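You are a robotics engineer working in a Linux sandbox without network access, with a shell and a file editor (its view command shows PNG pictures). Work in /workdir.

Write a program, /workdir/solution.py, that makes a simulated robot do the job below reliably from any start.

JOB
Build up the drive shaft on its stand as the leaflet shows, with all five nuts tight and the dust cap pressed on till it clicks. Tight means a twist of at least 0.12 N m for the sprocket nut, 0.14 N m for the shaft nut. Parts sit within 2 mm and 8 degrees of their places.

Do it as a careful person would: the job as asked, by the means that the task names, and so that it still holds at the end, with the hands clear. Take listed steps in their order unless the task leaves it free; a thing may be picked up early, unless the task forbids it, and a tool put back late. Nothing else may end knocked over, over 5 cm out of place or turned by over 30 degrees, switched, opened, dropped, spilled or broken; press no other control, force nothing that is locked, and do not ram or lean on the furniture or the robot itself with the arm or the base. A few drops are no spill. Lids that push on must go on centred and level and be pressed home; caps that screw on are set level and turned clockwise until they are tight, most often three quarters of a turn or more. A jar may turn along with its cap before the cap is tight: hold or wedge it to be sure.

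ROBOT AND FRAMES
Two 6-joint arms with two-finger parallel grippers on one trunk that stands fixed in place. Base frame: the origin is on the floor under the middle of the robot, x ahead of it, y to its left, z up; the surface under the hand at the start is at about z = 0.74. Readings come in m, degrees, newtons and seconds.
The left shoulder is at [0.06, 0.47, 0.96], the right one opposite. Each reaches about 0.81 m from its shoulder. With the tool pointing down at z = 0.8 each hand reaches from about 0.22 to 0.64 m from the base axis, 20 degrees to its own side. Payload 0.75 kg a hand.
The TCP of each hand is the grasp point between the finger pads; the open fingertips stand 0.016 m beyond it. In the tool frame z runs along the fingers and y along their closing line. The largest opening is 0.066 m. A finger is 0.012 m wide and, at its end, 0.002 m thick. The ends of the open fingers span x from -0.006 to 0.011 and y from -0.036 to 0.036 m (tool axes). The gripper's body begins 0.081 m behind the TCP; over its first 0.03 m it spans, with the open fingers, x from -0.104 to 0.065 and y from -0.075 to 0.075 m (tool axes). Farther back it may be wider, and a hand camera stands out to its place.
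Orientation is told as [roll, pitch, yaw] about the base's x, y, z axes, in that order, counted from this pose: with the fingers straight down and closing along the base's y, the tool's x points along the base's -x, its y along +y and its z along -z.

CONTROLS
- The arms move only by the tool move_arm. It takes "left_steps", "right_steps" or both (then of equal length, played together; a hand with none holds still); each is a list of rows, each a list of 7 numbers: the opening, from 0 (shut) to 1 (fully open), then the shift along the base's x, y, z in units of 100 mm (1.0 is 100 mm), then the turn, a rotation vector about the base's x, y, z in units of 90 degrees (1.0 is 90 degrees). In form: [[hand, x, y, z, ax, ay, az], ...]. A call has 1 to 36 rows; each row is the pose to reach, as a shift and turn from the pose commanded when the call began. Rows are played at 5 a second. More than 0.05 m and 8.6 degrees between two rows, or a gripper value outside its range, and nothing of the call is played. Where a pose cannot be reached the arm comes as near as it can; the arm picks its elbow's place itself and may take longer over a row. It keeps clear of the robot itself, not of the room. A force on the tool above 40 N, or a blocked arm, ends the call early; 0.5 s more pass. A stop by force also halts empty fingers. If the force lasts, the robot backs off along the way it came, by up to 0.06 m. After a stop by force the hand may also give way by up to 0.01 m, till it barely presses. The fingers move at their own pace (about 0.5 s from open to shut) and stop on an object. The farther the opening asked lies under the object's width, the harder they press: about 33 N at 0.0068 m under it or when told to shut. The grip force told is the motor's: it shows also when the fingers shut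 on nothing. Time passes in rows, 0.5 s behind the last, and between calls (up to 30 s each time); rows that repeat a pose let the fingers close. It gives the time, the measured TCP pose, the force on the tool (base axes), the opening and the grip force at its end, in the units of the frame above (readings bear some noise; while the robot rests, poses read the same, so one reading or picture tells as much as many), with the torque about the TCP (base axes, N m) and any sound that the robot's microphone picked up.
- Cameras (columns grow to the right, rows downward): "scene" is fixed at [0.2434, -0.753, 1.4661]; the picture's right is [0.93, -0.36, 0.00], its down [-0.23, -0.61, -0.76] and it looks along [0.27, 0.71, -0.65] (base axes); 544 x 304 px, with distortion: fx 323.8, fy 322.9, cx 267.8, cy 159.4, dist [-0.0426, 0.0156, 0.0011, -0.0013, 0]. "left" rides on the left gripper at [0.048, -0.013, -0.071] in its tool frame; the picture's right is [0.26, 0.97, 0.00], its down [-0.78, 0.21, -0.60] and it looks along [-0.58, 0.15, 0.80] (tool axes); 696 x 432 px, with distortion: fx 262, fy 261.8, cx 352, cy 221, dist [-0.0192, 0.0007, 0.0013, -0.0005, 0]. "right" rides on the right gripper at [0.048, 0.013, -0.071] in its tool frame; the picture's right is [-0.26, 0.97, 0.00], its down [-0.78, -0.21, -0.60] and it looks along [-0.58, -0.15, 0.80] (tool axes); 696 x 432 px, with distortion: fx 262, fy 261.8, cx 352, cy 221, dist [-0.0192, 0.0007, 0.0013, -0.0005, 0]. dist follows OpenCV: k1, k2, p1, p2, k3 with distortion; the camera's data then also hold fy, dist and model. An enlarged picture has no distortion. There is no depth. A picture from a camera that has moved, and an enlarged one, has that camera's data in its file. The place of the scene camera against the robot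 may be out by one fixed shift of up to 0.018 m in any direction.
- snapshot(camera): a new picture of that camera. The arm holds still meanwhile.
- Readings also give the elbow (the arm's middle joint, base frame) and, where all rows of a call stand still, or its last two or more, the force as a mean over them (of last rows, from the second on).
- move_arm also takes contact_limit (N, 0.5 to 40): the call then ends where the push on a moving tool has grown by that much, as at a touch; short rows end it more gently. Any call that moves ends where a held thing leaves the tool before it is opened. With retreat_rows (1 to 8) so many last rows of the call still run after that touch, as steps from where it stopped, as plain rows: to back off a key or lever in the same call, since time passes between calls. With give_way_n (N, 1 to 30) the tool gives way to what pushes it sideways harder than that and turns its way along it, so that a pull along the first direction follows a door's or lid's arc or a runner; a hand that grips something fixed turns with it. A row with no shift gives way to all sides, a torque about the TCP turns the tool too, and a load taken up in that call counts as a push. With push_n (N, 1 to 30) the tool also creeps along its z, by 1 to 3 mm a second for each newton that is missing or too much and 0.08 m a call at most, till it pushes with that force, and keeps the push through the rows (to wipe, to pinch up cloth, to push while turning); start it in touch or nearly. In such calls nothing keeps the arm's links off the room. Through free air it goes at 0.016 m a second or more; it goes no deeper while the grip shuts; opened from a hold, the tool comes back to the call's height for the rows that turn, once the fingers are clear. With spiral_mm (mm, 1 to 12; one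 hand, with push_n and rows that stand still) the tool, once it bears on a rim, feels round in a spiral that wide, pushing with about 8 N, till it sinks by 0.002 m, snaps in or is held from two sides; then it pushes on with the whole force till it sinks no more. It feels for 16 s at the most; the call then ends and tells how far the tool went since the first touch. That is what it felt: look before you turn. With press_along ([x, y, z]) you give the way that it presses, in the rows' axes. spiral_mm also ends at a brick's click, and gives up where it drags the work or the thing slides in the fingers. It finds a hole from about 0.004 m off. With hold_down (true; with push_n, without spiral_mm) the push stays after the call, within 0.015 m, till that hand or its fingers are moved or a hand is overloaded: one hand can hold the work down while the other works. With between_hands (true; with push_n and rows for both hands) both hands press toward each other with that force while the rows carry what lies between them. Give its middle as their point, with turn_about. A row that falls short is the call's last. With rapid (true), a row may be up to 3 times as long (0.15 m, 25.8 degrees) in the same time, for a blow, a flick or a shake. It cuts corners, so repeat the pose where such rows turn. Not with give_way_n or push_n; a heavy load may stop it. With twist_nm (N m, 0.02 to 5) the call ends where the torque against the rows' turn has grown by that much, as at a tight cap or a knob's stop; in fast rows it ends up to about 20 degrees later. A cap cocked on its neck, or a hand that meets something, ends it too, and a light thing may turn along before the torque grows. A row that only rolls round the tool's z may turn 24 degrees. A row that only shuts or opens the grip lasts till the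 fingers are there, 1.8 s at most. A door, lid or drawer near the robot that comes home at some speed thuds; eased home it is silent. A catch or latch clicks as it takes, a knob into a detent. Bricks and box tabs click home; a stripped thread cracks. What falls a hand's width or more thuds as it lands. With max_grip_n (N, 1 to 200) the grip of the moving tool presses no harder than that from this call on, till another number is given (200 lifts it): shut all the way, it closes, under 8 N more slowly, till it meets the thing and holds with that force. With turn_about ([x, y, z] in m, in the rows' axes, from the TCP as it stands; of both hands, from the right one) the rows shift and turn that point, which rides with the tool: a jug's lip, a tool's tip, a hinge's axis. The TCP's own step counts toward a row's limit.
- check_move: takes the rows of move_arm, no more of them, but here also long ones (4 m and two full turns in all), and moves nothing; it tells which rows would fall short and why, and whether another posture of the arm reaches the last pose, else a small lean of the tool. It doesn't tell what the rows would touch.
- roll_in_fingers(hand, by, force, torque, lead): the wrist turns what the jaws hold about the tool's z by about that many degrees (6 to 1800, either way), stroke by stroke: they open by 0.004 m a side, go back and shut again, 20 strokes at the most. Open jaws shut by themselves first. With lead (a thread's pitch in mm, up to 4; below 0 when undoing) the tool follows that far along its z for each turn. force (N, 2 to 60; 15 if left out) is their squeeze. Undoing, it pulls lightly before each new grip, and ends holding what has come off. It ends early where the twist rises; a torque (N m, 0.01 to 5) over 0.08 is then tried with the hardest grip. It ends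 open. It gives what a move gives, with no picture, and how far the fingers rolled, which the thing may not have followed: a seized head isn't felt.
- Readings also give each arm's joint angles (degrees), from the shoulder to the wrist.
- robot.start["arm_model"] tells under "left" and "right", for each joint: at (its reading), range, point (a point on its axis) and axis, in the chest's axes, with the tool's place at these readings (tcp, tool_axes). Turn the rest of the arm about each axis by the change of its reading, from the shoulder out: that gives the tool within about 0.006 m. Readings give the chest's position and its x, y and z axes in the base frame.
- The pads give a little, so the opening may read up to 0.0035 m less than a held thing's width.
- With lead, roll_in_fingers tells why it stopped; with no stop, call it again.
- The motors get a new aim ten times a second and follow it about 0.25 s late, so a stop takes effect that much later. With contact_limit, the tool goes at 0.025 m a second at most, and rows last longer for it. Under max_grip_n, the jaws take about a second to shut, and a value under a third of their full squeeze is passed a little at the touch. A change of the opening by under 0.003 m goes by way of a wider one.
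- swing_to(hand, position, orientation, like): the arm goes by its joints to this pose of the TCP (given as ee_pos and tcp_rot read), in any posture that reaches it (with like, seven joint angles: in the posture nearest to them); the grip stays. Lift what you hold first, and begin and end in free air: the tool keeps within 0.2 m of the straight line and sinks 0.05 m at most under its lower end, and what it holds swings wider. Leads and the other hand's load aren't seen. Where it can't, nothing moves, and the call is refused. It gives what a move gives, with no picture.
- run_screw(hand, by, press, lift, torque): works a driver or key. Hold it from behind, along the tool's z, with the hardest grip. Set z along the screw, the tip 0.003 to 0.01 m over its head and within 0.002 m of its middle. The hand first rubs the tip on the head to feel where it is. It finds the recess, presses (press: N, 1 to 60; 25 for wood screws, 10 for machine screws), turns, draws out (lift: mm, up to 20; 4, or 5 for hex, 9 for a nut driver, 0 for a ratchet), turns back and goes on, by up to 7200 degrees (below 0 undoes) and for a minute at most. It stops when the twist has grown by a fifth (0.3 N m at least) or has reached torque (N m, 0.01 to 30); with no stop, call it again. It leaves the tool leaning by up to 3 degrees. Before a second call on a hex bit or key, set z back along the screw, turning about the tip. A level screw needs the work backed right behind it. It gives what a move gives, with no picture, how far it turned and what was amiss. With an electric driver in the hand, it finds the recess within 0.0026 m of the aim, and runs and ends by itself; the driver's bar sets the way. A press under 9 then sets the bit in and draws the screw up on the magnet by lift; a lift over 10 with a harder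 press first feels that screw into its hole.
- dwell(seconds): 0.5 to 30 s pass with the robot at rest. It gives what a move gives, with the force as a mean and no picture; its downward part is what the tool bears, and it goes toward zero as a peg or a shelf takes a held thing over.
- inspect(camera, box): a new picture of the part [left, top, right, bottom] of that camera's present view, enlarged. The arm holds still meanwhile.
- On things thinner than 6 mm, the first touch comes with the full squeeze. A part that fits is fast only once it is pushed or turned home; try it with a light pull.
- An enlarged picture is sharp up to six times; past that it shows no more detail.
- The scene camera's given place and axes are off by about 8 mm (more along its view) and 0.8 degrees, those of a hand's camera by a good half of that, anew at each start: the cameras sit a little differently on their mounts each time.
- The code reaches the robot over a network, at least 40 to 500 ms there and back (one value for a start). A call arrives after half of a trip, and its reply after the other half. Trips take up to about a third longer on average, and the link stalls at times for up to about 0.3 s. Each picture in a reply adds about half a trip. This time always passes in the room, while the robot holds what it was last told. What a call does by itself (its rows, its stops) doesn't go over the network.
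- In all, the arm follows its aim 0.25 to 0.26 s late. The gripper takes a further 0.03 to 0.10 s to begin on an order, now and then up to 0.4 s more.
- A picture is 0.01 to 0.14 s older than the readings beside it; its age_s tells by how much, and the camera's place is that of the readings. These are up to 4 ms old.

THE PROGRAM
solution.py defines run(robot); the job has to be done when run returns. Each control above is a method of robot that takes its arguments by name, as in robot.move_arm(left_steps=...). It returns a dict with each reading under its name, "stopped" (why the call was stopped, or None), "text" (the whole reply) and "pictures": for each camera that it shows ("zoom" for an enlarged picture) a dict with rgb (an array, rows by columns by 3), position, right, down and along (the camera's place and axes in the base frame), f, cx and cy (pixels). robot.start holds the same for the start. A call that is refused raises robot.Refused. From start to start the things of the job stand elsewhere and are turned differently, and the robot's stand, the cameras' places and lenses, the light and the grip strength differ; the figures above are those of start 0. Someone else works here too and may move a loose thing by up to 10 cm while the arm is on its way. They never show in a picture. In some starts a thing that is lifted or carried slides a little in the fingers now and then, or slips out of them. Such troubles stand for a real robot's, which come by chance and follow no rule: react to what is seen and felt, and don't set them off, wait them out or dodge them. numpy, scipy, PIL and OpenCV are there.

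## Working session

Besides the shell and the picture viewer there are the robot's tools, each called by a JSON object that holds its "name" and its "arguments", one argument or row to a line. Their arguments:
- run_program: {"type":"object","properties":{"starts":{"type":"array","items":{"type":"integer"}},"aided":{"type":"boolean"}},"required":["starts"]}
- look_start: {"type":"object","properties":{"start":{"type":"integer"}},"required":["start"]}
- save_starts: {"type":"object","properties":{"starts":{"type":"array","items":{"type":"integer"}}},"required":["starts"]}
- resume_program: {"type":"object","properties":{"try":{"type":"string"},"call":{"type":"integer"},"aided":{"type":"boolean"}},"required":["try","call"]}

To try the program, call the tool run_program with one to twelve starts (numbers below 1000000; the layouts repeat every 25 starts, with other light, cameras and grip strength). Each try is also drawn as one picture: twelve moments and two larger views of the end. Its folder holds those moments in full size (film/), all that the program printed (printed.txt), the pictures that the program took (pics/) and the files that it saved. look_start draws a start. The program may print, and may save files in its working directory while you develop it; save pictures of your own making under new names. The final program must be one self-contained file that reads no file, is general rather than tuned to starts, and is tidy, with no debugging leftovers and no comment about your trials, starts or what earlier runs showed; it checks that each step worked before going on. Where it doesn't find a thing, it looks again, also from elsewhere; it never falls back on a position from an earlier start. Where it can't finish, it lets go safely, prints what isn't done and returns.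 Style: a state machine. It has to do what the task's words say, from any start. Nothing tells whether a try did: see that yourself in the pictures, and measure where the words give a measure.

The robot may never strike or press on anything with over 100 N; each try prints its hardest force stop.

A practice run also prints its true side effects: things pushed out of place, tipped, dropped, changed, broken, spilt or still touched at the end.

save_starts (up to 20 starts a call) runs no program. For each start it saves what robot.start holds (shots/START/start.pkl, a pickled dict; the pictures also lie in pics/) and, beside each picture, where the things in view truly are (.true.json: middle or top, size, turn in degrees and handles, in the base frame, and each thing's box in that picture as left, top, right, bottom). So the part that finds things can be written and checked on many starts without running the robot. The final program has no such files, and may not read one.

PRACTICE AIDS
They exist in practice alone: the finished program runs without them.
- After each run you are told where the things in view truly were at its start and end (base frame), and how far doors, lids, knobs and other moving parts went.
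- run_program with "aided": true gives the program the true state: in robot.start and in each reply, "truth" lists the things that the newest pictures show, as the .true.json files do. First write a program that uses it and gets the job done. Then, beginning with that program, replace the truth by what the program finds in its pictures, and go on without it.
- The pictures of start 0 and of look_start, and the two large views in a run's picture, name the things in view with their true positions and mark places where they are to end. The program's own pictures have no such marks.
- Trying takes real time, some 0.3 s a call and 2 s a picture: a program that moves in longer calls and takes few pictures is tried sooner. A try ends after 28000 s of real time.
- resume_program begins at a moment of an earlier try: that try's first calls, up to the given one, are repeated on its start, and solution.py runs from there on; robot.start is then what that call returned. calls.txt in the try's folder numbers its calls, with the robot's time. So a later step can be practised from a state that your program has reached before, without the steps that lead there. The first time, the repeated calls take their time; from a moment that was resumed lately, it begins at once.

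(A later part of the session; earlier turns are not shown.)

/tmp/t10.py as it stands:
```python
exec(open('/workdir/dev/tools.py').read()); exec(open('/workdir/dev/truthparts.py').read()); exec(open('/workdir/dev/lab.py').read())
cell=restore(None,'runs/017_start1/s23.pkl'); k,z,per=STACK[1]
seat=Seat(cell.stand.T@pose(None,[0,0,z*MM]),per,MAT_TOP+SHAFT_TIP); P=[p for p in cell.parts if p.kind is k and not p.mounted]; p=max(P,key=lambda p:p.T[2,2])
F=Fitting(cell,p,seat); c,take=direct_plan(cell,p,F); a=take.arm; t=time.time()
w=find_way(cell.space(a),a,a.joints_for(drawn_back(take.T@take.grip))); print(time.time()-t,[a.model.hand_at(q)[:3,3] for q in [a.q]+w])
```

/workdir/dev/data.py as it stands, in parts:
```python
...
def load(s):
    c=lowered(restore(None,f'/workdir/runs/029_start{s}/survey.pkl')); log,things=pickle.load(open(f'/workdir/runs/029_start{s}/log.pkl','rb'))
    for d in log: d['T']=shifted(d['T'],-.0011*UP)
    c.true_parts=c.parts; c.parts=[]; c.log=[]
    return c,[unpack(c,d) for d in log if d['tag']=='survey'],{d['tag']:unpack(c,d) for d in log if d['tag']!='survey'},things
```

```bash
cd /workdir; cat src/o_mount.py src/p_screw.py src/z_job.py
```

```text
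# ----------------------------------------------------------------------------
# Mounting a part on the stand
# ----------------------------------------------------------------------------

LEDGES = np.array([163, 144, 82]) * MM + MAT_TOP
SIDESTEPS = [np.zeros(3)] + [2 * MM * along(a * DEG) for a in (0, 180, 60, 240, 120, 300)]


class Caught(Trouble):
    """A part has come to rest on an edge above its seat."""


def fit_group(view, group, hiding, centre, shift, spins):
    """Fits shapes that move as one and stay level (shape, pose, matched): the agreement and their displacement."""
    results = []
    for spin in spins:
        frame = Frame(pose(None, centre), shift, 0.1 * DEG, 6 * DEG, 0.7 * MM)
        frame.T = frame.T @ pose(turn_z(spin * DEG))
        bodies = [Body(shape, frame, shifted(T, -centre), matched) for shape, T, matched in group] + hiding
        fit([view], bodies, np.geomspace(2 * shift, 0.6 * MM, 7))
        marks = np.array([agreement([view], body, bodies, 0.3 * MM) for body in bodies if body.matched])
        results.append((marks.prod(1).sum() / (marks[:, 1].sum() + 5), frame.T @ pose(None, -centre)))
    return max(results, key=lambda result: result[0])


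def move_stand(cell, shift, spin, parts):
    """Notes that the stand has slid, and that these parts have turned about its axis."""
    for part in cell.parts:
        if part.mounted:
            part.T = shifted(turned_about(part.T, cell.stand.point(0), spin * UP * (part in parts)), shift)
    cell.stand.T = shifted(cell.stand.T, shift)


def sight_sprocket(cell, arm, view, without):
    """Notes how the sprocket and its hub have turned or slid; returns by how much they still seem out of place."""
    wheel = [cell.mounted(kind) for kind in (SPROCKET_HUB, SPROCKET)]
    if None in wheel or without in wheel:
        return np.zeros(3)
    others = [part for part in cell.parts if part.mounted and part is not without and part not in wheel]
    group = [(part.kind.shape, part.T, part in wheel) for part in wheel + others] + [(SHAFT, cell.stand.T, False)]
    hiding = [Body(without.kind.shape, Frame(arm.T @ arm.hold if arm.held else without.T), None, False, 1.5 * MM)]
    centre = cell.stand.point(0.145)
    score, moved = fit_group(view, group, hiding, centre, 1.5 * MM, (0, -5, 5))
    shift = carry(moved, centre) - centre
    note("wheel", score, shift * 1e3, heading(moved[:, 0]) / DEG)  # dev
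    show("wheel", view, SPROCKET, moved @ wheel[1].T, score)  # dev
    if score < SEEN:
        raise Trouble("the sprocket is not seen in its place")
    slid = shift * [1, 1, 0] * (norm(shift[:2]) > 2 * MM)
    move_stand(cell, slid, heading(moved[:, 0]), wheel + [part for part in others if part.kind is SPROCKET_NUT])
    return shift - slid


def find_stand_again(cell, arm):
    """Looks at the stand from the side and notes where it is now."""
    stand, space = cell.stand, cell.space()
    for gauging in GAUGING:
        T = gauging_pose(arm, stand, *gauging)
        q = arm.model.joints_for(T)
        if q is None or min(space.room(arm, q, arm.gap)) < 0.03:
            continue
        cell.travel(arm, T)
        view, stack = arm.look(stand.point(0.07), 0.125), [part for part in cell.parts if part.mounted]
        group = [(PLATE, stand.T, True), (SHAFT, stand.T, False), *((part.kind.shape, part.T, False) for part in stack)]
        hiding = [Body(part.kind.shape, Frame(part.T), None, False) for part in cell.at_rest() if not part.mounted]
        score, moved = max((fit_group(view, group, hiding, stand.point(0), shift, spins)
                            for shift, spins in ((2 * MM, (0,)), (12 * MM, (0, -10, 10, -20)))), key=lambda result: result[0])
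        shift, spin = (carry(moved, stand.point(0)) - stand.point(0)) * [1, 1, 0], heading(moved[:, 0])
        note("stand again", score, shift * 1e3, spin / DEG)  # dev
        if score > SEEN:
            if norm(shift) > 1.5 * MM or abs(spin) > 1.5 * DEG:
                move_stand(cell, shift, spin, stack)
                stand.T = stand.T @ pose(turn_z(spin))
            return
    raise Trouble("the stand is not seen in its place")


def lower(arm, seat, T, drop):
    """Slides the held part down to drop above T, and feels at each ledge that it has got past."""
    goal = T @ inv(arm.hold)
    heights = [height for height in LEDGES - T[2, 3] if drop + 5 * MM < height < arm.above(goal) - 5 * MM]
    for height in heights + [drop + 0.5 * MM]:
        arm.move(shifted(goal, height * UP), 0.007, learn=False)
        note("lower", height * 1e3, difference(arm.T, shifted(goal, height * UP)) * U, arm.force)  # dev
        caught = arm.above(goal)
        if caught > height + 3.5 * MM:
            goal = ease_in(arm, seat, goal, caught)
            arm.move(shifted(goal, height * UP), 0.007, learn=False)
            if arm.above(goal) > height + 3.5 * MM:
                raise Caught(f"the {seat.kind.name} sticks on its way down")
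    return goal


def ease_in(arm, seat, goal, caught):
    """Bears on a part that has caught and turns it to and fro till it sinks; returns the hand's new goal."""
    for angle in (0, 2.5, 5, 7.5, -2.5, -5, -7.5) if seat.keyed else (0, 6, -6):
        turned = turned_about(goal, seat.T[:3, 3], angle * DEG * UP)
        arm.move(shifted(turned, (caught - 9 * MM) * UP), learn=False)
        note("ease", angle, (arm.above(goal) - caught) * 1e3, arm.force)  # dev
        if arm.above(goal) < caught - 2.5 * MM:
            return turned
    raise Caught(f"the {seat.kind.name} has caught on an edge")


def start_thread(arm, seat, goal):
    """Presses the held nut lightly onto its thread and gives it its first turn."""
    pressed = shifted(goal, -6 * MM * UP)
    arm.move(pressed, 0.004, learn=False)
    note("pressed", difference(arm.T, goal) * U, arm.force)  # dev
    if arm.above(goal) > 2.3 * MM:
        raise Caught(f"the {seat.kind.name} does not meet its thread")
    arm.held.mounted, arm.held = True, None
    turns = [turned_about(pressed, seat.T[:3, 3], -share * seat.twist * UP) for share in eased(seat.twist / (7 * DEG))]
    arm.follow([arm.joints_for(T) for T in turns], learn=False)
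    note("turned", difference(arm.T, turns[-1]) * U, arm.force, arm.torque)  # dev
    arm.move(arm.T, learn=False)


def press_cap(arm, goal):
    """Pushes the held cap home; it tells that it is there by its click."""
    for force in (6, 10, 14, 19):
        if not clicked(arm):
            arm.push(force, goal)
            note("push", force, difference(arm.T, goal) * U, arm.force, arm.sounds)  # dev
    arm.push(0, arm.T)
    if not clicked(arm):
        raise Caught("the dust cap does not click")


def clicked(arm):
    """Whether the last thing heard of the cap was that it went home."""
    words = [word for sound in arm.sounds for word in sound.replace(",", " ").split() if word in ("snap", "click", "pop")]
    return bool(words) and words[-1] != "pop"


def let_go(arm, kind):
    arm.held = None
    arm.set_gap(kind.width + (11 if kind.hexagonal else 8) * MM)
    back_off(arm)


def back_off(arm):
    """Draws the open fingers away from what they were at."""
    for by in (APPROACH, 0.6 * APPROACH, 0.3 * APPROACH):
        if arm.model.joints_for(withdrawn(arm.T, by)) is not None:
            return arm.move(withdrawn(arm.T, by))


def measure_mounted(cell, arm, part, rises=()):
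    """Looks at a part on the stand and notes its pose; rises are other heights (mm) at which it may sit."""
    kind = part.kind
    view = arm.look(part.centre, max(kind.radius + 14 * MM, 40 * MM * bool(cell.mounted(SPROCKET))))
    seeming = sight_sprocket(cell, arm, view, part)
    T = shifted(part.T, seeming)
    found, score = best_fit(kind, [T], [shifted(T, rise * MM * UP) for rise in rises], view, cell.scenery(without=part),
                            1.0 * MM, 2.5 * DEG, 1.5 * MM, kind.hexagonal)
    note("mounted", score, difference(found, T) * U, (found[2, 3] - seeming[2] - MAT_TOP) * 1e3, judge(cell, kind, found))  # dev
    show("mounted", view, kind, found, score)  # dev
    if score < SEEN or norm((found - T)[:2, 3]) > 3 * MM:
        raise Trouble(f"the {kind.name} is not seen on its seat")
    part.T = pose(found[:3, :3], [*part.T[:2, 3], found[2, 3] - seeming[2]])


# ----------------------------------------------------------------------------
# Running a nut down. The jaws are the torque wrench: a tight nut wedges them
# apart, which at this squeeze takes over 0.2 N m
# ----------------------------------------------------------------------------

WRENCH_SQUEEZE, WEDGED, DOWN = 22.0, 1.0 * MM, 1.0 * MM


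class Wrench:
    """A hand that turns one nut stroke by stroke."""

    def __init__(self, cell, nut, final):
        self.cell, self.nut, self.final, self.pitch = cell, nut, final, THREADS[nut.kind]
        self.strokes = plan_strokes(cell, nut, final)[1]
        if self.strokes is None:
            raise Trouble(f"no arm can turn the {nut.kind.name}")
        self.arm, self.span = self.strokes.arm, self.strokes.span
        self.wide = nut.kind.width + 12 * MM
        self.shut = nut.kind.width - 6.8 * MM * WRENCH_SQUEEZE / max(self.arm.strength, WRENCH_SQUEEZE)
        self.at, self.torques = self.span / 2, []
        note("wrench", self.arm.hand, self.strokes.lean / DEG, self.span / DEG, (self.strokes.lowest - final) * 1e3, self.shut * 1e3)  # dev

    def hand(self, turned):
        return self.strokes.hand(turned, self.nut.T[2, 3])

    def turns_left(self):
        return (self.nut.T[2, 3] - self.final) / self.pitch

    def come_near(self):
        self.cell.travel(self.arm, withdrawn(self.hand(self.at), 0.6 * APPROACH), self.wide)
        self.look()
        self.arm.move(self.hand(self.at))
        self.arm.settle(self.hand(self.at), (1.2, 1.5, 1.2))

    def look(self):
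        self.arm.set_gap(self.wide)
        measure_mounted(self.cell, self.arm, self.nut, (-2, 2, -4, 4))
        self.strokes.axis = self.nut.centre

    def square(self):
        """How far into a stroke the jaws are square to the nut's flats."""
        return (self.strokes.azimuth - heading(self.nut.T[:, 0]) - 30 * DEG + 4 * DEG) % (60 * DEG) - 4 * DEG

    def swing_back(self, to):
        """The rows that open the jaws, take them back along the stroke and close them."""
        rows = [(self.arm.joints_for(self.hand(self.at + share * (to - self.at))), self.wide)
                for share in (0, *eased(abs(to - self.at) / (24 * DEG)))]
        self.at = to
        return rows + [rows[-1], (rows[-1][0], self.shut)]

    def swing_on(self, to, step=24 * DEG):
        """The rows that turn the nut with the closed jaws."""
        rows = []
        for turned in self.at + (to - self.at) * eased((to - self.at) / step):
            sunk = min(self.pitch * (turned - self.at) / (2 * math.pi), max(self.nut.T[2, 3] - self.final, 0))
            self.nut.T = shifted(self.nut.T, -sunk * UP) @ pose(turn_z(self.at - turned))
            self.at = turned
            rows.append((self.arm.joints_for(self.hand(turned)), self.shut))
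        return rows + rows[-1:]

    def spin_down(self, turns):
        """Quick strokes, for no more than so many turns."""
        left, start, rows = 2 * math.pi * turns, self.square(), []
        while left >= self.span - start:
            left -= self.span - start
            rows += self.swing_back(start) + self.swing_on(self.span)
            start = 0.0
            if len(rows) > 20 or left < self.span:
                self.arm.cycle(rows)
                self.torques.append(self.arm.torque[2])
                note("spin", len(rows), left / DEG, self.arm.gap * 1e3, self.arm.squeeze, self.arm.torque[2], self.arm.force, difference(self.arm.T, self.hand(self.at))[:3] * 1e3)  # dev
                rows = []
                if self.arm.gap > self.nut.kind.width + WEDGED:
                    return

    def tighten(self, turns):
        """Short steps, for about so many turns; tells what ended them early: "wedged" jaws or a "stiff" turn."""
        arm, left, start = self.arm, 2 * math.pi * turns, self.square()
        while left > 0:
            arm.cycle(self.swing_back(start))
            least, count = arm.gap, max(1, round((self.span - start) / (15 * DEG)))
            note("grip", start / DEG, arm.gap * 1e3, arm.squeeze, arm.torque[2])  # dev
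            if not grips(arm, self.nut.kind):
                raise Trouble(f"the jaws have missed the {self.nut.kind.name}")
            for turned in np.linspace(start, self.span, count + 1)[1:]:
                arm.follow([q for q, _ in self.swing_on(turned, 12 * DEG)[:-1]], learn=False)
                note("step", turned / DEG, arm.gap * 1e3, arm.squeeze, arm.torque[2], arm.force)  # dev
                if arm.gap > least + WEDGED:
                    return "wedged"
                if self.torques and arm.torque[2] > np.median(self.torques) + 0.3:
                    return "stiff"
                least = min(least, arm.gap)
                self.torques.append(arm.torque[2])
            left, start = left - (self.span - start), 0.0
        return None


def screw_down(cell, nut, final):
    """Runs a started nut down and makes it tight."""
    wrench = Wrench(cell, nut, final)
    wrench.come_near()
    counted, stiff = wrench.turns_left(), 0
    for _ in range(9):
        seen, ending = wrench.turns_left(), None
        left = seen if seen > counted + 1 else min(seen, counted)
        if left > 1.05:
            wrench.spin_down(min(left - 0.6, 3.05))
        else:
            ending = wrench.tighten(1.0)
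        counted = wrench.turns_left() - seen + left
        wrench.look()
        note("round", ending, seen, counted, wrench.turns_left())  # dev
        stiff += ending == "stiff"
        if (ending == "wedged" or ending and stiff > 1) and nut.T[2, 3] < final + DOWN:
            return back_off(wrench.arm)
    raise Trouble(f"the {nut.kind.name} does not get tight")


# ----------------------------------------------------------------------------
# The state machine: each state does one thing, checks it and names the next
# ----------------------------------------------------------------------------

class Job:
    SETBACKS, SEARCHES = 16, 5

    def __init__(self, robot):
        self.cell, self.troubles = Cell(robot), (Trouble, robot.Refused, ValueError, np.linalg.LinAlgError)
        self.unready, self.ungauged = list(self.cell.arms.values()), list(self.cell.arms.values())
        self.done, self.setbacks, self.searches, self.trouble = 0, 0, 0, None
        self.last_seen, self.fallen = None, False
        self.seat = self.take = self.staging = self.target = self.goal = None
        self.catches = self.checks = self.looks = 0

    def run(self):
        state = self.calibrate
        while state:
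            try:
                enter(self, state)  # dev
                state = state()
            except self.troubles as trouble:
                blame(trouble)  # dev
                self.trouble, self.setbacks = trouble, self.setbacks + 1
                state = self.recover if self.setbacks <= self.SETBACKS else self.finish

    @property
    def arm(self):
        return self.take.arm

    @property
    def part(self):
        return self.take.part

    def calibrate(self):
        """Measures the cameras' mounts and the arms' errors, and finds the stand."""
        while self.unready:
            ready_arm(self.unready[0])
            self.unready.pop(0)
        while self.ungauged:
            gauge_arm(self.cell, self.ungauged[0])
            self.ungauged.pop(0)
        return self.plan

    def search(self):
        """Looks for the parts whose places are not known: first near where one was lost, then all over the table."""
        cell, twist = self.cell, (0, 12, -12)[self.searches % 3] * DEG
        near, self.last_seen, self.searches = self.last_seen, None, self.searches + 1
        spots = table_spots(cell) if near is None else table_spots(cell, near, 0.14)
        find_parts(cell, survey(cell, spots, twist), spots, self.fallen or self.searches > 2)
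        return self.plan

    def plan(self):
        """Chooses the next part to take, and how."""
        cell, self.take = self.cell, None
        if self.done == len(LEAFLET):
            return self.finish
        self.seat, missing = Seat(cell, *LEAFLET[self.done]), cell.missing()
        at_hand = any(part.kind is self.seat.kind and not part.mounted for part in cell.parts)
        if missing and self.searches < (3 if at_hand else self.SEARCHES):
            return self.search
        if not at_hand:
            self.trouble = Trouble(f"no {self.seat.kind.name} is to be found")
            return self.finish
        cost, self.take, *poses = plan_step(cell, self.seat)
        if self.take is None:
            part = next(part for part in cell.parts if part.kind is self.seat.kind and not part.mounted)
            raise Lost(part, False) if self.setbacks % 2 == 0 else Trouble(f"no arm gets at the {part.kind.name}")
        self.staging, self.catches, self.checks = poses if poses[0] is not None else None, 0, 0
        note("plan", self.part.kind.name, cost, self.arm.hand, self.take.lean / DEG, self.part.centre * 1e3, self.staging and self.staging[1][:3, 3] * 1e3)  # dev
        return self.approach

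    def approach(self):
        """Goes over the part and makes sure that it lies as planned for."""
        self.looks += 1
        if confirm_take(self.cell, self.take):
            return self.pick
        if self.looks > 4:
            raise Trouble(f"the {self.part.kind.name} looks different each time")
        return self.plan

    def pick(self):
        self.looks = 0
        take_up(self.cell, self.take)
        return self.stage if self.staging else self.carry

    def stage(self):
        """Puts the part down on the mat, to be taken anew."""
        poses, self.staging = self.staging, None
        put_down(self.cell, self.arm, self.seat, poses)
        return self.plan

    def carry(self):
        """Brings the part over its seat."""
        self.seat = Seat(self.cell, *LEAFLET[self.done])
        cost, self.target, _ = self.seat.best(self.arm, inv(self.arm.hold))
        note("carry", cost)  # dev
        if cost == math.inf or self.part.kind is not self.seat.kind or self.catches >= len(SIDESTEPS):
            return self.stage
        self.cell.travel(self.arm, shifted(self.target @ inv(self.arm.hold), (self.seat.rise + HOVER) * UP))
        return self.align

    def align(self):
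        """Looks at the part and its seat once more, and sets the part just above the tip that it goes over."""
        cell, arm, seeming = self.cell, self.arm, np.zeros(3)
        measure_hold(cell, arm)
        peek(cell, arm, self.seat)  # dev
        if cell.mounted(SPROCKET):
            seeming = sight_sprocket(cell, arm, arm.look(self.seat.T[:3, 3], 45 * MM), self.part)
            self.seat = Seat(cell, *LEAFLET[self.done])
        self.target = pose(self.target[:3, :3], self.seat.T[:3, 3] + seeming + SIDESTEPS[self.catches])
        if self.seat.judge(arm, self.target @ inv(arm.hold))[0] == math.inf:
            raise Trouble(f"the {self.part.kind.name} has shifted in the fingers")
        top = shifted(self.target @ inv(arm.hold), (self.seat.rise + 4 * MM) * UP)
        arm.move(top)
        arm.settle(top, (0.8, 0.8, 2.0))
        note("top", difference(arm.T, top) * U)  # dev
        return self.mount

    def mount(self):
        """Slides the part onto its seat, starts its thread or presses it home, and lets go."""
        arm, part, seat = self.arm, self.part, self.seat
        drop = seat.judge(arm, self.target @ inv(arm.hold))[1]
        arm.sounds.clear()
        self.goal = lower(arm, seat, self.target, drop)
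        part.T = pose((self.goal @ arm.hold)[:3, :3], seat.T[:3, 3])
        if part.kind in THREADS:
            start_thread(arm, seat, self.goal)
        elif part.kind is CAP:
            press_cap(arm, self.goal)
        part.mounted = True
        let_go(arm, part.kind)
        return self.check

    def check(self):
        """Looks whether the part sits on its seat."""
        cell, arm, part = self.cell, self.arm, self.part
        self.checks += 1
        if self.checks > 1:
            find_stand_again(cell, arm)
            self.seat = Seat(cell, *LEAFLET[self.done])
            cell.travel(arm, withdrawn(self.target @ inv(arm.hold), APPROACH + 10 * MM * self.checks))
        if self.checks > 4:
            raise Lost(part, True)
        rises = [rise for rise in (3.5, 7, 11, 15, 20, -3) if rise < self.seat.rise / MM + 2]
        measure_mounted(cell, arm, part, rises)
        self.checks = 0
        high = part.T[2, 3] - self.seat.T[2, 3]
        if high > (2.5 if part.kind in THREADS else 1.9) * MM or part.kind is CAP and not clicked(arm):
            self.setbacks += 1
            return self.regrip if self.setbacks <= self.SETBACKS else self.finish
        return self.screw if part.kind in THREADS else self.advance

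    def regrip(self):
        """Takes hold again of a part that has not reached its seat."""
        arm, part = self.arm, self.part
        place = pose(self.target[:3, :3], part.T[:3, 3])
        hand = unspun(place, self.goal @ arm.hold) @ self.take.grip
        self.cell.travel(arm, withdrawn(hand, 0.6 * APPROACH), part.kind.width + 9 * MM)
        close_on(arm, part, hand, self.take.grip)
        return self.mount

    def screw(self):
        screw_down(self.cell, self.part, self.seat.final)
        return self.advance

    def advance(self):
        """Books the step as done."""
        self.part.T = pose(turn_z(heading(self.part.T[:, 0])), [*self.part.T[:2, 3], self.seat.final])
        self.done, self.setbacks, self.searches, self.fallen = self.done + 1, 0, 0, False
        return self.plan

    def recover(self):
        """Gets the hands free after a trouble, and chooses where to go on."""
        cell, trouble = self.cell, self.trouble
        if self.ungauged:
            return self.calibrate
        if self.take and not self.part.mounted and not self.arm.held:
            self.part.shunned.append(self.take.hand)
        for arm in cell.arms.values():
            if arm.held and not grips(arm, arm.held.kind):
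                arm.held.T = arm.T @ arm.hold
                trouble, arm.held = Lost(arm.held, True), None
        if isinstance(trouble, Lost) and trouble.part in cell.parts:
            cell.parts.remove(trouble.part)
            cell.doubted.append(trouble.part)
            self.last_seen, self.fallen, self.searches, self.take = trouble.part.centre, trouble.fallen, 0, None
        self.catches = min(self.catches + isinstance(trouble, Caught), len(SIDESTEPS))
        for arm in cell.arms.values():
            get_clear(cell, arm)
        if self.take and self.arm.held:
            return self.carry
        return self.check if self.take and self.part.mounted else self.plan

    def finish(self):
        """Leaves nothing in the hands, draws both arms back and says what is left undone."""
        cell = self.cell
        for arm in sorted(cell.arms.values(), key=lambda arm: arm.held is None) if cell.board is not None else ():
            try:
                if self.done < len(LEAFLET):
                    get_clear(cell, arm)
                if arm.held:
                    put_down(cell, arm, self.seat)
                cell.park(arm)
            except self.troubles as trouble:
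                print(f"The {arm.hand} arm could not be cleared: {trouble}.")
        if self.done == len(LEAFLET):
            print("The drive shaft is built up, its five nuts are tight and the dust cap has clicked home.")
        else:
            print(f"Stopped, as {self.trouble}. Not done: {', '.join(step[0].name for step in LEAFLET[self.done:])}.")


def get_clear(cell, arm):
    """Lifts a held part off the stand or the mat; an empty hand opens and draws back."""
    if cell.parked(arm):
        return
    if arm.held:
        part = arm.T @ arm.hold
        on_shaft = norm((part[:3, 3] - cell.stand.point(0))[:2]) < 8 * MM
        rise = MAT_TOP + (SHAFT_TIP + HOVER if on_shaft else 0.04) - part[2, 3]
        arm.move(shifted(arm.T, max(rise, 15 * MM * (not on_shaft)) * UP), 0.01, learn=False)
        return
    if arm.squeeze > 3:
        arm.move(arm.T, learn=False)
        arm.set_gap(arm.gap + 9 * MM)
    if min(cell.space().room(arm, arm.q, arm.gap)) < 0.02:
        back_off(arm)


def run(robot):
    Job(robot).run()
```

```bash
cd /workdir; cat dev/lab.py dev/truthparts.py dev/tools.py dev/data.py dev/t10.py; ls runs | tail -15; ls runs/029_start25; nproc; free -m
```

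```text
import pickle, time, os
np.set_printoptions(precision=2,suppress=True,linewidth=170)
U=np.array([1e3,1e3,1e3,57.3,57.3,57.3])
class Spy:
    def __init__(s,robot,n=0): s.r=robot; s.n=n; s.start=robot.start; s.Refused=robot.Refused; s.truth=robot.start.get('truth'); s.last=robot.start; s.sounds=[]
    def __getattr__(s,name):
        def call(**k):
            r=getattr(s.r,name)(**k); s.n+=1; s.last=r; s.truth=r.get('truth',s.truth)
            for key in r:
                if not key.startswith(('left_','right_','chest','left joints','right joints','stopped','text','time_s','truth','pictures','arm_model')) and 'cx and cy' not in key: print('   [%d] %s: %s'%(s.n,key,r[key]))
            for line in r['text'].split('\n'):
                if line and not line.startswith(('left_','right_','chest','left joints','right joints','stopped','time_s')) and 'cx and cy' not in line: print('   [%d] > %s'%(s.n,line[:200]))
            if r.get('stopped'): print('   [%d] stopped: %s'%(s.n,r['stopped']))
            return r
        return call
ARM_KEYS='mount first_picture aim lead way opening q gap squeeze force torque hold'.split()
def save(cell,tag):
    d=dict(n=cell.robot.n,stand=cell.stand.T,board=cell.board,true_stand=getattr(cell,'true_stand',None),parts=[(p.kind.name,p.T,p.mounted) for p in cell.parts],
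           arms={h:({k:getattr(a,k) for k in ARM_KEYS},a.model.errors,a.held and cell.parts.index(a.held)) for h,a in cell.arms.items()},
           sightings=[(a.hand,*r) for a,*r in cell.stand.sightings])
    pickle.dump(d,open(tag+'.pkl','wb')); print('saved',tag,'at call',cell.robot.n)
def restore(robot,path):
    d=pickle.load(open(path,'rb')); c=Cell.__new__(Cell); c.robot=robot and Spy(robot,d['n']); c.arms={}
    c.parts=[Part(KINDS[n],T) for n,T,m in d['parts']]
    for p,(n,T,m) in zip(c.parts,d['parts']): p.mounted=m
    for h,(keys,err,held) in d['arms'].items():
        a=c.arms[h]=Arm.__new__(Arm); a.__dict__.update(keys); a.robot=c.robot; a.hand=h; a.model=ArmModel(h,err); a.told_mount=nominal_mount(h); a.held=None if held is None else c.parts[held]
    c.stand=Stand(c.arms); c.stand.T=d['stand']; c.board=d.get('board',d['stand']); c.true_stand=d['true_stand']; c.stand.sightings=[(c.arms[h],*r) for h,*r in d['sightings']]
    return c
def draw(name,view,bodies):
    im=view.rgb.copy(); cols=[(255,0,255),(0,255,255),(255,255,0),(0,255,0)]
    for k,b in enumerate([b for b in bodies if b.matched]):
        for p in visible_edges(view,b,bodies)[1]: cv2.circle(im,tuple(int(round(x*16)) for x in p),14,cols[k%4],-1,cv2.LINE_AA,4)
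    cv2.imwrite('o_%s.png'%name,im[...,::-1])
def true_of(cell,name):
    return [(((np.array(t['centre'])-cell.true_stand)*1e3).round().astype(int).tolist(),t['yaw'],t['tilt']) for t in (cell.robot.truth['things'] if isinstance(cell.robot.truth,dict) else cell.robot.truth) if t['name']==name]
def things_of(robot):
    t=robot.truth; return (t['things'] if isinstance(t,dict) else t) or []
def pack(v,**k):
    p={x:y for x,y in v.picture.items() if x!='rgb'}
    return dict(hand=v.arm.hand,q=v.q,T=v.frame.T,mount=v.offset,gap=v.arm.gap,pic=p,png=cv2.imencode('.png',v.rgb)[1],**k)
def unpack(cell,d):
    a=cell.arms[d['hand']]; p=dict(d['pic'],rgb=cv2.imdecode(d['png'],1)); v=View(p,Frame(d['T']),d['mount']); v.arm,v.q,v.fingers,v.picture=a,d['q'],a.fingers(v.frame,gap=d['gap']),p; return v
KINDS={k.name:k for k in (BEARING,SHORT_SPACER,LONG_SPACER,DISC_HUB,DISC,CLAMP,SPROCKET_HUB,SPROCKET,SPROCKET_NUT,WASHER,SHAFT_NUT,CAP)}
def part_from_truth(t,true_stand,ST):
    k=KINDS[t['name']]; c=np.array(t['centre'])-true_stand; y=(t['yaw']+(90 if 'hub' in t['name'] or 'nut' in t['name'] else 0))*DEG; R=turn_z(y)
    if t['tilt']>3:
        out=np.array([-1.,0,0]) if c[0]<-.205 else np.array([1.,0,0]) if c[0]>.125 and abs(c[1])<.355 else np.array([0,np.sign(c[1]),0])
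        R=turn(np.cross(UP,out)*t['tilt']*DEG)@R if t['tilt']<80 else turn(np.cross(UP,out)*math.pi/2)
    T=pose(R,c-R@(k.height/2*UP))
    if t['tilt']<=3: T[2,3]=.008 if k is WASHER else 0 if t['foot_top_z'][0]>.745 else -.011
    return Part(k,ST@T)
def parts_from_truth(things,ST):
    w=[t for t in things if 'washer' in t['name']][0]['centre']; s=np.array([w[0]+.16,w[1]+.17,.751])
    return [part_from_truth(t,s,ST) for t in things],s
#STACK=[(BEARING,28,None),(SHORT_SPACER,40,None),(DISC_HUB,52,180),(DISC,59,90),(CLAMP,74,None),(LONG_SPACER,86,None),(BEARING,108,None),(SHORT_SPACER,120,None),(SPROCKET_HUB,132,180),(SPROCKET,139,90),(WASHER,155.1,None),(SHAFT_NUT,158.1,None),(CAP,157,None)]
import json,glob,os,pickle,sys
from PIL import Image
def load_src(ns,pat='/workdir/src/[a-y]_*.py'):
    for f in sorted(glob.glob(pat)):
        exec(compile(open(f).read(),f,'exec'),ns)
load_src(globals())
np.set_printoptions(precision=3,suppress=True,linewidth=170)
def pic(path):
    if not path.endswith('.png'): path=glob.glob(path+'*.png')[0]
    d=json.load(open(path[:-4]+'.json')); d['rgb']=np.array(Image.open(path).convert('RGB')); return d
def camT(d):
    R=np.array([d['right'],d['down'],d['along']],float).T
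    u,_,v=np.linalg.svd(R); return pose(u@v,d['position'])
def overlay(view,bodies,sc=2,crop=None,pad=25):
    im=cv2.resize(view.rgb,None,fx=sc,fy=sc,interpolation=cv2.INTER_CUBIC); allp=[]
    cols=[(255,0,255),(0,255,255),(255,255,0),(0,255,0),(255,128,0)]
    for k,b in enumerate([b for b in bodies if b.matched]):
        P,px,n,_=visible_edges(view,b,bodies); allp.append(px)
        for p in px: cv2.circle(im,tuple(int(round(x)) for x in ((p+0.5)*sc-0.5)*16),12,cols[k%5],-1,cv2.LINE_AA,4)
    if crop:
        A=np.vstack(allp)
        if len(A):
            lo=np.maximum(A.min(0)-pad,0)*sc; hi=(A.max(0)+pad)*sc
            im=im[int(lo[1]):int(hi[1]),int(lo[0]):int(hi[0])]
    return im
def sheet(ims,out='/tmp/m.png',W=1800,labels=None):
    x=y=rh=0;pos=[];w=0
    for i in ims:
        if x+i.shape[1]>W and x>0: x=0;y+=rh;rh=0
        pos.append((x,y)); x+=i.shape[1]; rh=max(rh,i.shape[0]); w=max(w,x)
    M=np.zeros((y+rh,w,3),np.uint8)
    for k,(i,(x,y)) in enumerate(zip(ims,pos)):
        M[y:y+i.shape[0],x:x+i.shape[1]]=i
        if labels: cv2.putText(M,str(labels[k]),(x+3,y+14),0,0.45,(255,255,0),1,cv2.LINE_AA)
    Image.fromarray(M).save(out)
class FakeArm(Arm):
    def __init__(s,h,errors=None): s.hand=h; s.model=ArmModel(h) if errors is None else ArmModel(h,errors); s.gap=.066; s.mount=s.told_mount=nominal_mount(h); s.q=np.array([0,0,1.4,0,1.5,0])
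def mkview(a,q,mount,gap,p):
    a.q=q; a.gap=gap; a.mount=mount; v=View(p,Frame(a.T),mount); v.arm,v.q,v.fingers,v.picture=a,q,a.fingers(v.frame),p; return v
exec(open('/workdir/dev/base.py').read())
STARTS=[25,26,27,29,30,31,32,33,34,35,36]
def lowered(c):
    for a in c.arms.values():
        e=a.model.errors.copy(); e[8]-=.0011; a.model=ArmModel(a.hand,e)
    return c
def load(s):
    c=lowered(restore(None,f'/workdir/runs/029_start{s}/survey.pkl')); log,things=pickle.load(open(f'/workdir/runs/029_start{s}/log.pkl','rb'))
    for d in log: d['T']=shifted(d['T'],-.0011*UP)
    c.true_parts=c.parts; c.parts=[]; c.log=[]
    return c,[unpack(c,d) for d in log if d['tag']=='survey'],{d['tag']:unpack(c,d) for d in log if d['tag']!='survey'},things
exec(open('/workdir/dev/data.py').read())
ALL=[BEARING,SHORT_SPACER,DISC_HUB,DISC,CLAMP,LONG_SPACER,BEARING,SHORT_SPACER,SPROCKET_HUB,SPROCKET]+[SPROCKET_NUT]*4+[WASHER,SHAFT_NUT,CAP]
ims=[];labs=[]
for s in map(int,sys.argv[1:]):
    c,V,C,th=load(s); c.log=[]; t=time.time(); find_parts(c,V,table_spots(c)); print('start',s,len(c.parts),'parts',round(time.time()-t),'s',len(c.log),'fits')
    for k,tp in enumerate(c.true_parts):
        d=[norm(p.centre-tp.centre) if p.kind is tp.kind else 9 for p in c.parts]; p=c.parts[int(np.argmin(d))]
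        rivals=[(round(sc,2),q.kind.name[:9],round(math.acos(q.T[2,2])/DEG)) for sc,q in sorted(c.log,key=lambda x:-x[0]) if norm(q.centre-tp.centre)<.015 and (q.kind is not p.kind or angle_between(q.T[:3,2],p.T[:3,2])>.2 or min(d)>.01)][:2]
        if min(d)>.01: print('  MISSED',tp.kind.name,tp.centre,th[k]['tilt'],rivals); continue
        e=(p.centre-tp.centre)*1e3; tilt=math.acos(p.T[2,2])/DEG; yaw=wrap(heading(p.T[:,0])-heading(tp.T[:,0]),p.kind.period)/DEG if p.kind.period else 0
        if p.score<.47 or norm(e)>3.5 or abs(min(tilt,180-tilt)-th[k]['tilt'])>4 or rivals and rivals[0][0]>p.score-.1 or abs(yaw)>6 and not p.kind.faces: print(f'  {p.kind.name[:12]:12s} {p.score:.2f} e',e.round(1),f'tilt {tilt:.0f}/{th[k]["tilt"]} yaw {yaw:.0f}',rivals)
    false=[(round(sc,2),q.kind.name[:9]) for sc,q in sorted(c.log,key=lambda x:-x[0]) if all(norm(q.centre-p.centre)>.015 for p in c.parts)][:3]; print('  best false',false)
    pickle.dump([(p.kind.name,p.T) for p in c.parts],open(f'/tmp/found{s}.pkl','wb'))
026_start1
027_start1
028_start1
029_start25
029_start26
029_start27
029_start28
029_start29
029_start30
029_start31
029_start32
029_start33
029_start34
029_start35
029_start36
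cal.pkl
calls.txt
film
film.png
log.pkl
pics
printed.txt
solution.py
survey.pkl
2
               total        used        free      shared  buff/cache   available
Mem:            3984         264        3810          13          67        3719
Swap:              0           0           0
```

```bash
cd /workdir; python3 - <<'E'
import pickle,json,glob
d=pickle.load(open('shots/0/start.pkl','rb'))
print([k for k in d]); print({k:(v if k!='rgb' else v.shape) for k,v in d['pictures']['left'].items()})
t=json.load(open(glob.glob('shots/0/pics/*scene.true.json')[0])); print(type(t), (t.keys() if isinstance(t,dict) else len(t)))
th=t['things'] if isinstance(t,dict) else t
print(th[0]); print([x['name'] for x in th])
E
cat dev/base.py; cat dev/t9.py | head -30; tail -5 runs/028_start1/calls.txt | cut -c1-200; ls runs/028_start1; du -sh runs; df -h /workdir | tail -1
```

```text
['stopped', 'text', 'time_s', 'left_ee_pos', 'left_tcp_rot', 'left_ft_force', 'left_wrist_torque', 'left_finger_gap', 'left_grasp_force', 'left_joint angles', 'left_elbow', 'right_ee_pos', 'right_tcp_rot', 'right_ft_force', 'right_wrist_torque', 'right_finger_gap', 'right_grasp_force', 'right_joint angles', 'right_elbow', 'chest position', 'chest axes', 'pictures', 'arm_model']
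{'position': array([0.3727, 0.2835, 1.1229]), 'right': array([-0.2536,  0.9673,  0.012 ]), 'down': array([0.7844, 0.1984, 0.5877]), 'along': array([ 0.5661,  0.1584, -0.8091]), 'f': 262.0, 'cx': 352.0, 'cy': 221.0, 'fy': 261.8, 'dist': array([-0.0192,  0.0007,  0.0013, -0.0005,  0.    ]), 'model': 'radial', 'age_s': 0.044, 'rgb': (432, 696, 3)}
<class 'dict'> dict_keys(['time_s', 'things'])
{'name': 'ball bearing', 'centre': [0.277, 0.015, 0.752], 'size': [0.04, 0.04, 0.012], 'yaw': 47.0, 'tilt': 21, 'foot_top_z': [0.737, 0.768], 'box': [178, 167, 191, 180]}
['ball bearing', 'short spacer', 'red disc hub', 'brake disc', 'clamp plate', 'long spacer', 'ball bearing', 'short spacer', 'blue sprocket hub', 'chain sprocket', 'shaft washer', 'sprocket nut', 'sprocket nut', 'sprocket nut', 'sprocket nut', 'shaft nut']
exec(open('/workdir/dev/tools.py').read()); exec(open('/workdir/dev/truthparts.py').read()); exec(open('/workdir/dev/lab.py').read())
exec(open('/workdir/dev/data.py').read())
def found_cell(s):
    c=lowered(restore(None,f'/workdir/runs/029_start{s}/survey.pkl'))
    c.parts=[Part(KINDS[n],levelled(c,KINDS[n],shifted(T,-.0011*UP))) for n,T in pickle.load(open(f'/workdir/dev/found{s}.pkl','rb'))]
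    for a in c.arms.values(): a.held=None; a.q=a.joints_for(own_side(a,*PARKING))
    return c
def play(c,verbose=3.5):
  t0=time.time(); ns=0
  for step in LEAFLET:
    t=time.time(); msg=''; k=step[0]; staged=0
    for n in range(7):
      seat=Seat(c,*step); cost,tk,loose,rest=plan_step(c,seat)
      if tk is None: break
      p=tk.part
      msg+=f' <{p.kind.name[-9:] if p.kind is not k else ""}{p.centre[:2]} {math.acos(min(1,p.T[2,2]))/DEG:.0f}>'
      if rest is None: break
      ns+=1; staged=1; msg+=f' staged({cost:.1f},{tk.arm.hand[0]},lean {tk.lean/DEG:.0f},{rest[:2,3].round(2)},tilt {math.acos(min(1,loose[2,2]))/DEG:.0f})'; p.T=rest
    if tk is None or rest is not None:
      p=[p for p in c.parts if p.kind is k and not p.mounted][0]; p0=p.T; msg+=f' FAIL {p.centre} {math.acos(min(1,p.T[2,2]))/DEG:.0f}'; p.T=seat.T; cost=99
    else:
      o=seat.best(tk.arm,tk.grip); H=o[1]@tk.grip; p.T=o[1]
      msg+=f' cost {cost:.1f}/{o[0]:.1f} {tk.arm.hand[0]} lean {tk.lean/DEG:.0f} facing {(heading(H[:,1])-math.pi/2)/DEG:.0f} drop {o[2]*1e3:.0f}'
    p.mounted=True
    if k in THREADS:
      sc,S=plan_strokes(c,p,seat.final); cost=max(cost,sc-1)
      msg+=f' | strokes {sc:.1f} '+(f'{S.arm.hand[0]} lean {S.lean/DEG:.0f} span {S.span/DEG:.0f} lift {(S.lowest-seat.final)*1e3:.0f}' if S else 'FAIL')
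      p.T=shifted(p.T,(seat.final-p.T[2,3])*UP)
    if cost>verbose or staged and verbose<9: print(f'  {k.name[:12]:12s}{time.time()-t:4.0f}s',msg,flush=True)
  print('  total',round(time.time()-t0),'s, staged',ns,flush=True)
def moved(c,x,y):
365 753.9 s inspect
366 755.8 s move_arm
367 757.1 s move_arm
368 759.0 s move_arm
369 759.2 s inspect
c0.pkl
calls.txt
film
film.png
o_hold331.png
o_hold334.png
o_pre325.png
pics
printed.txt
solution.py
1.1G	runs
/dev/vda        252G  2.5G   79G   4% /
```

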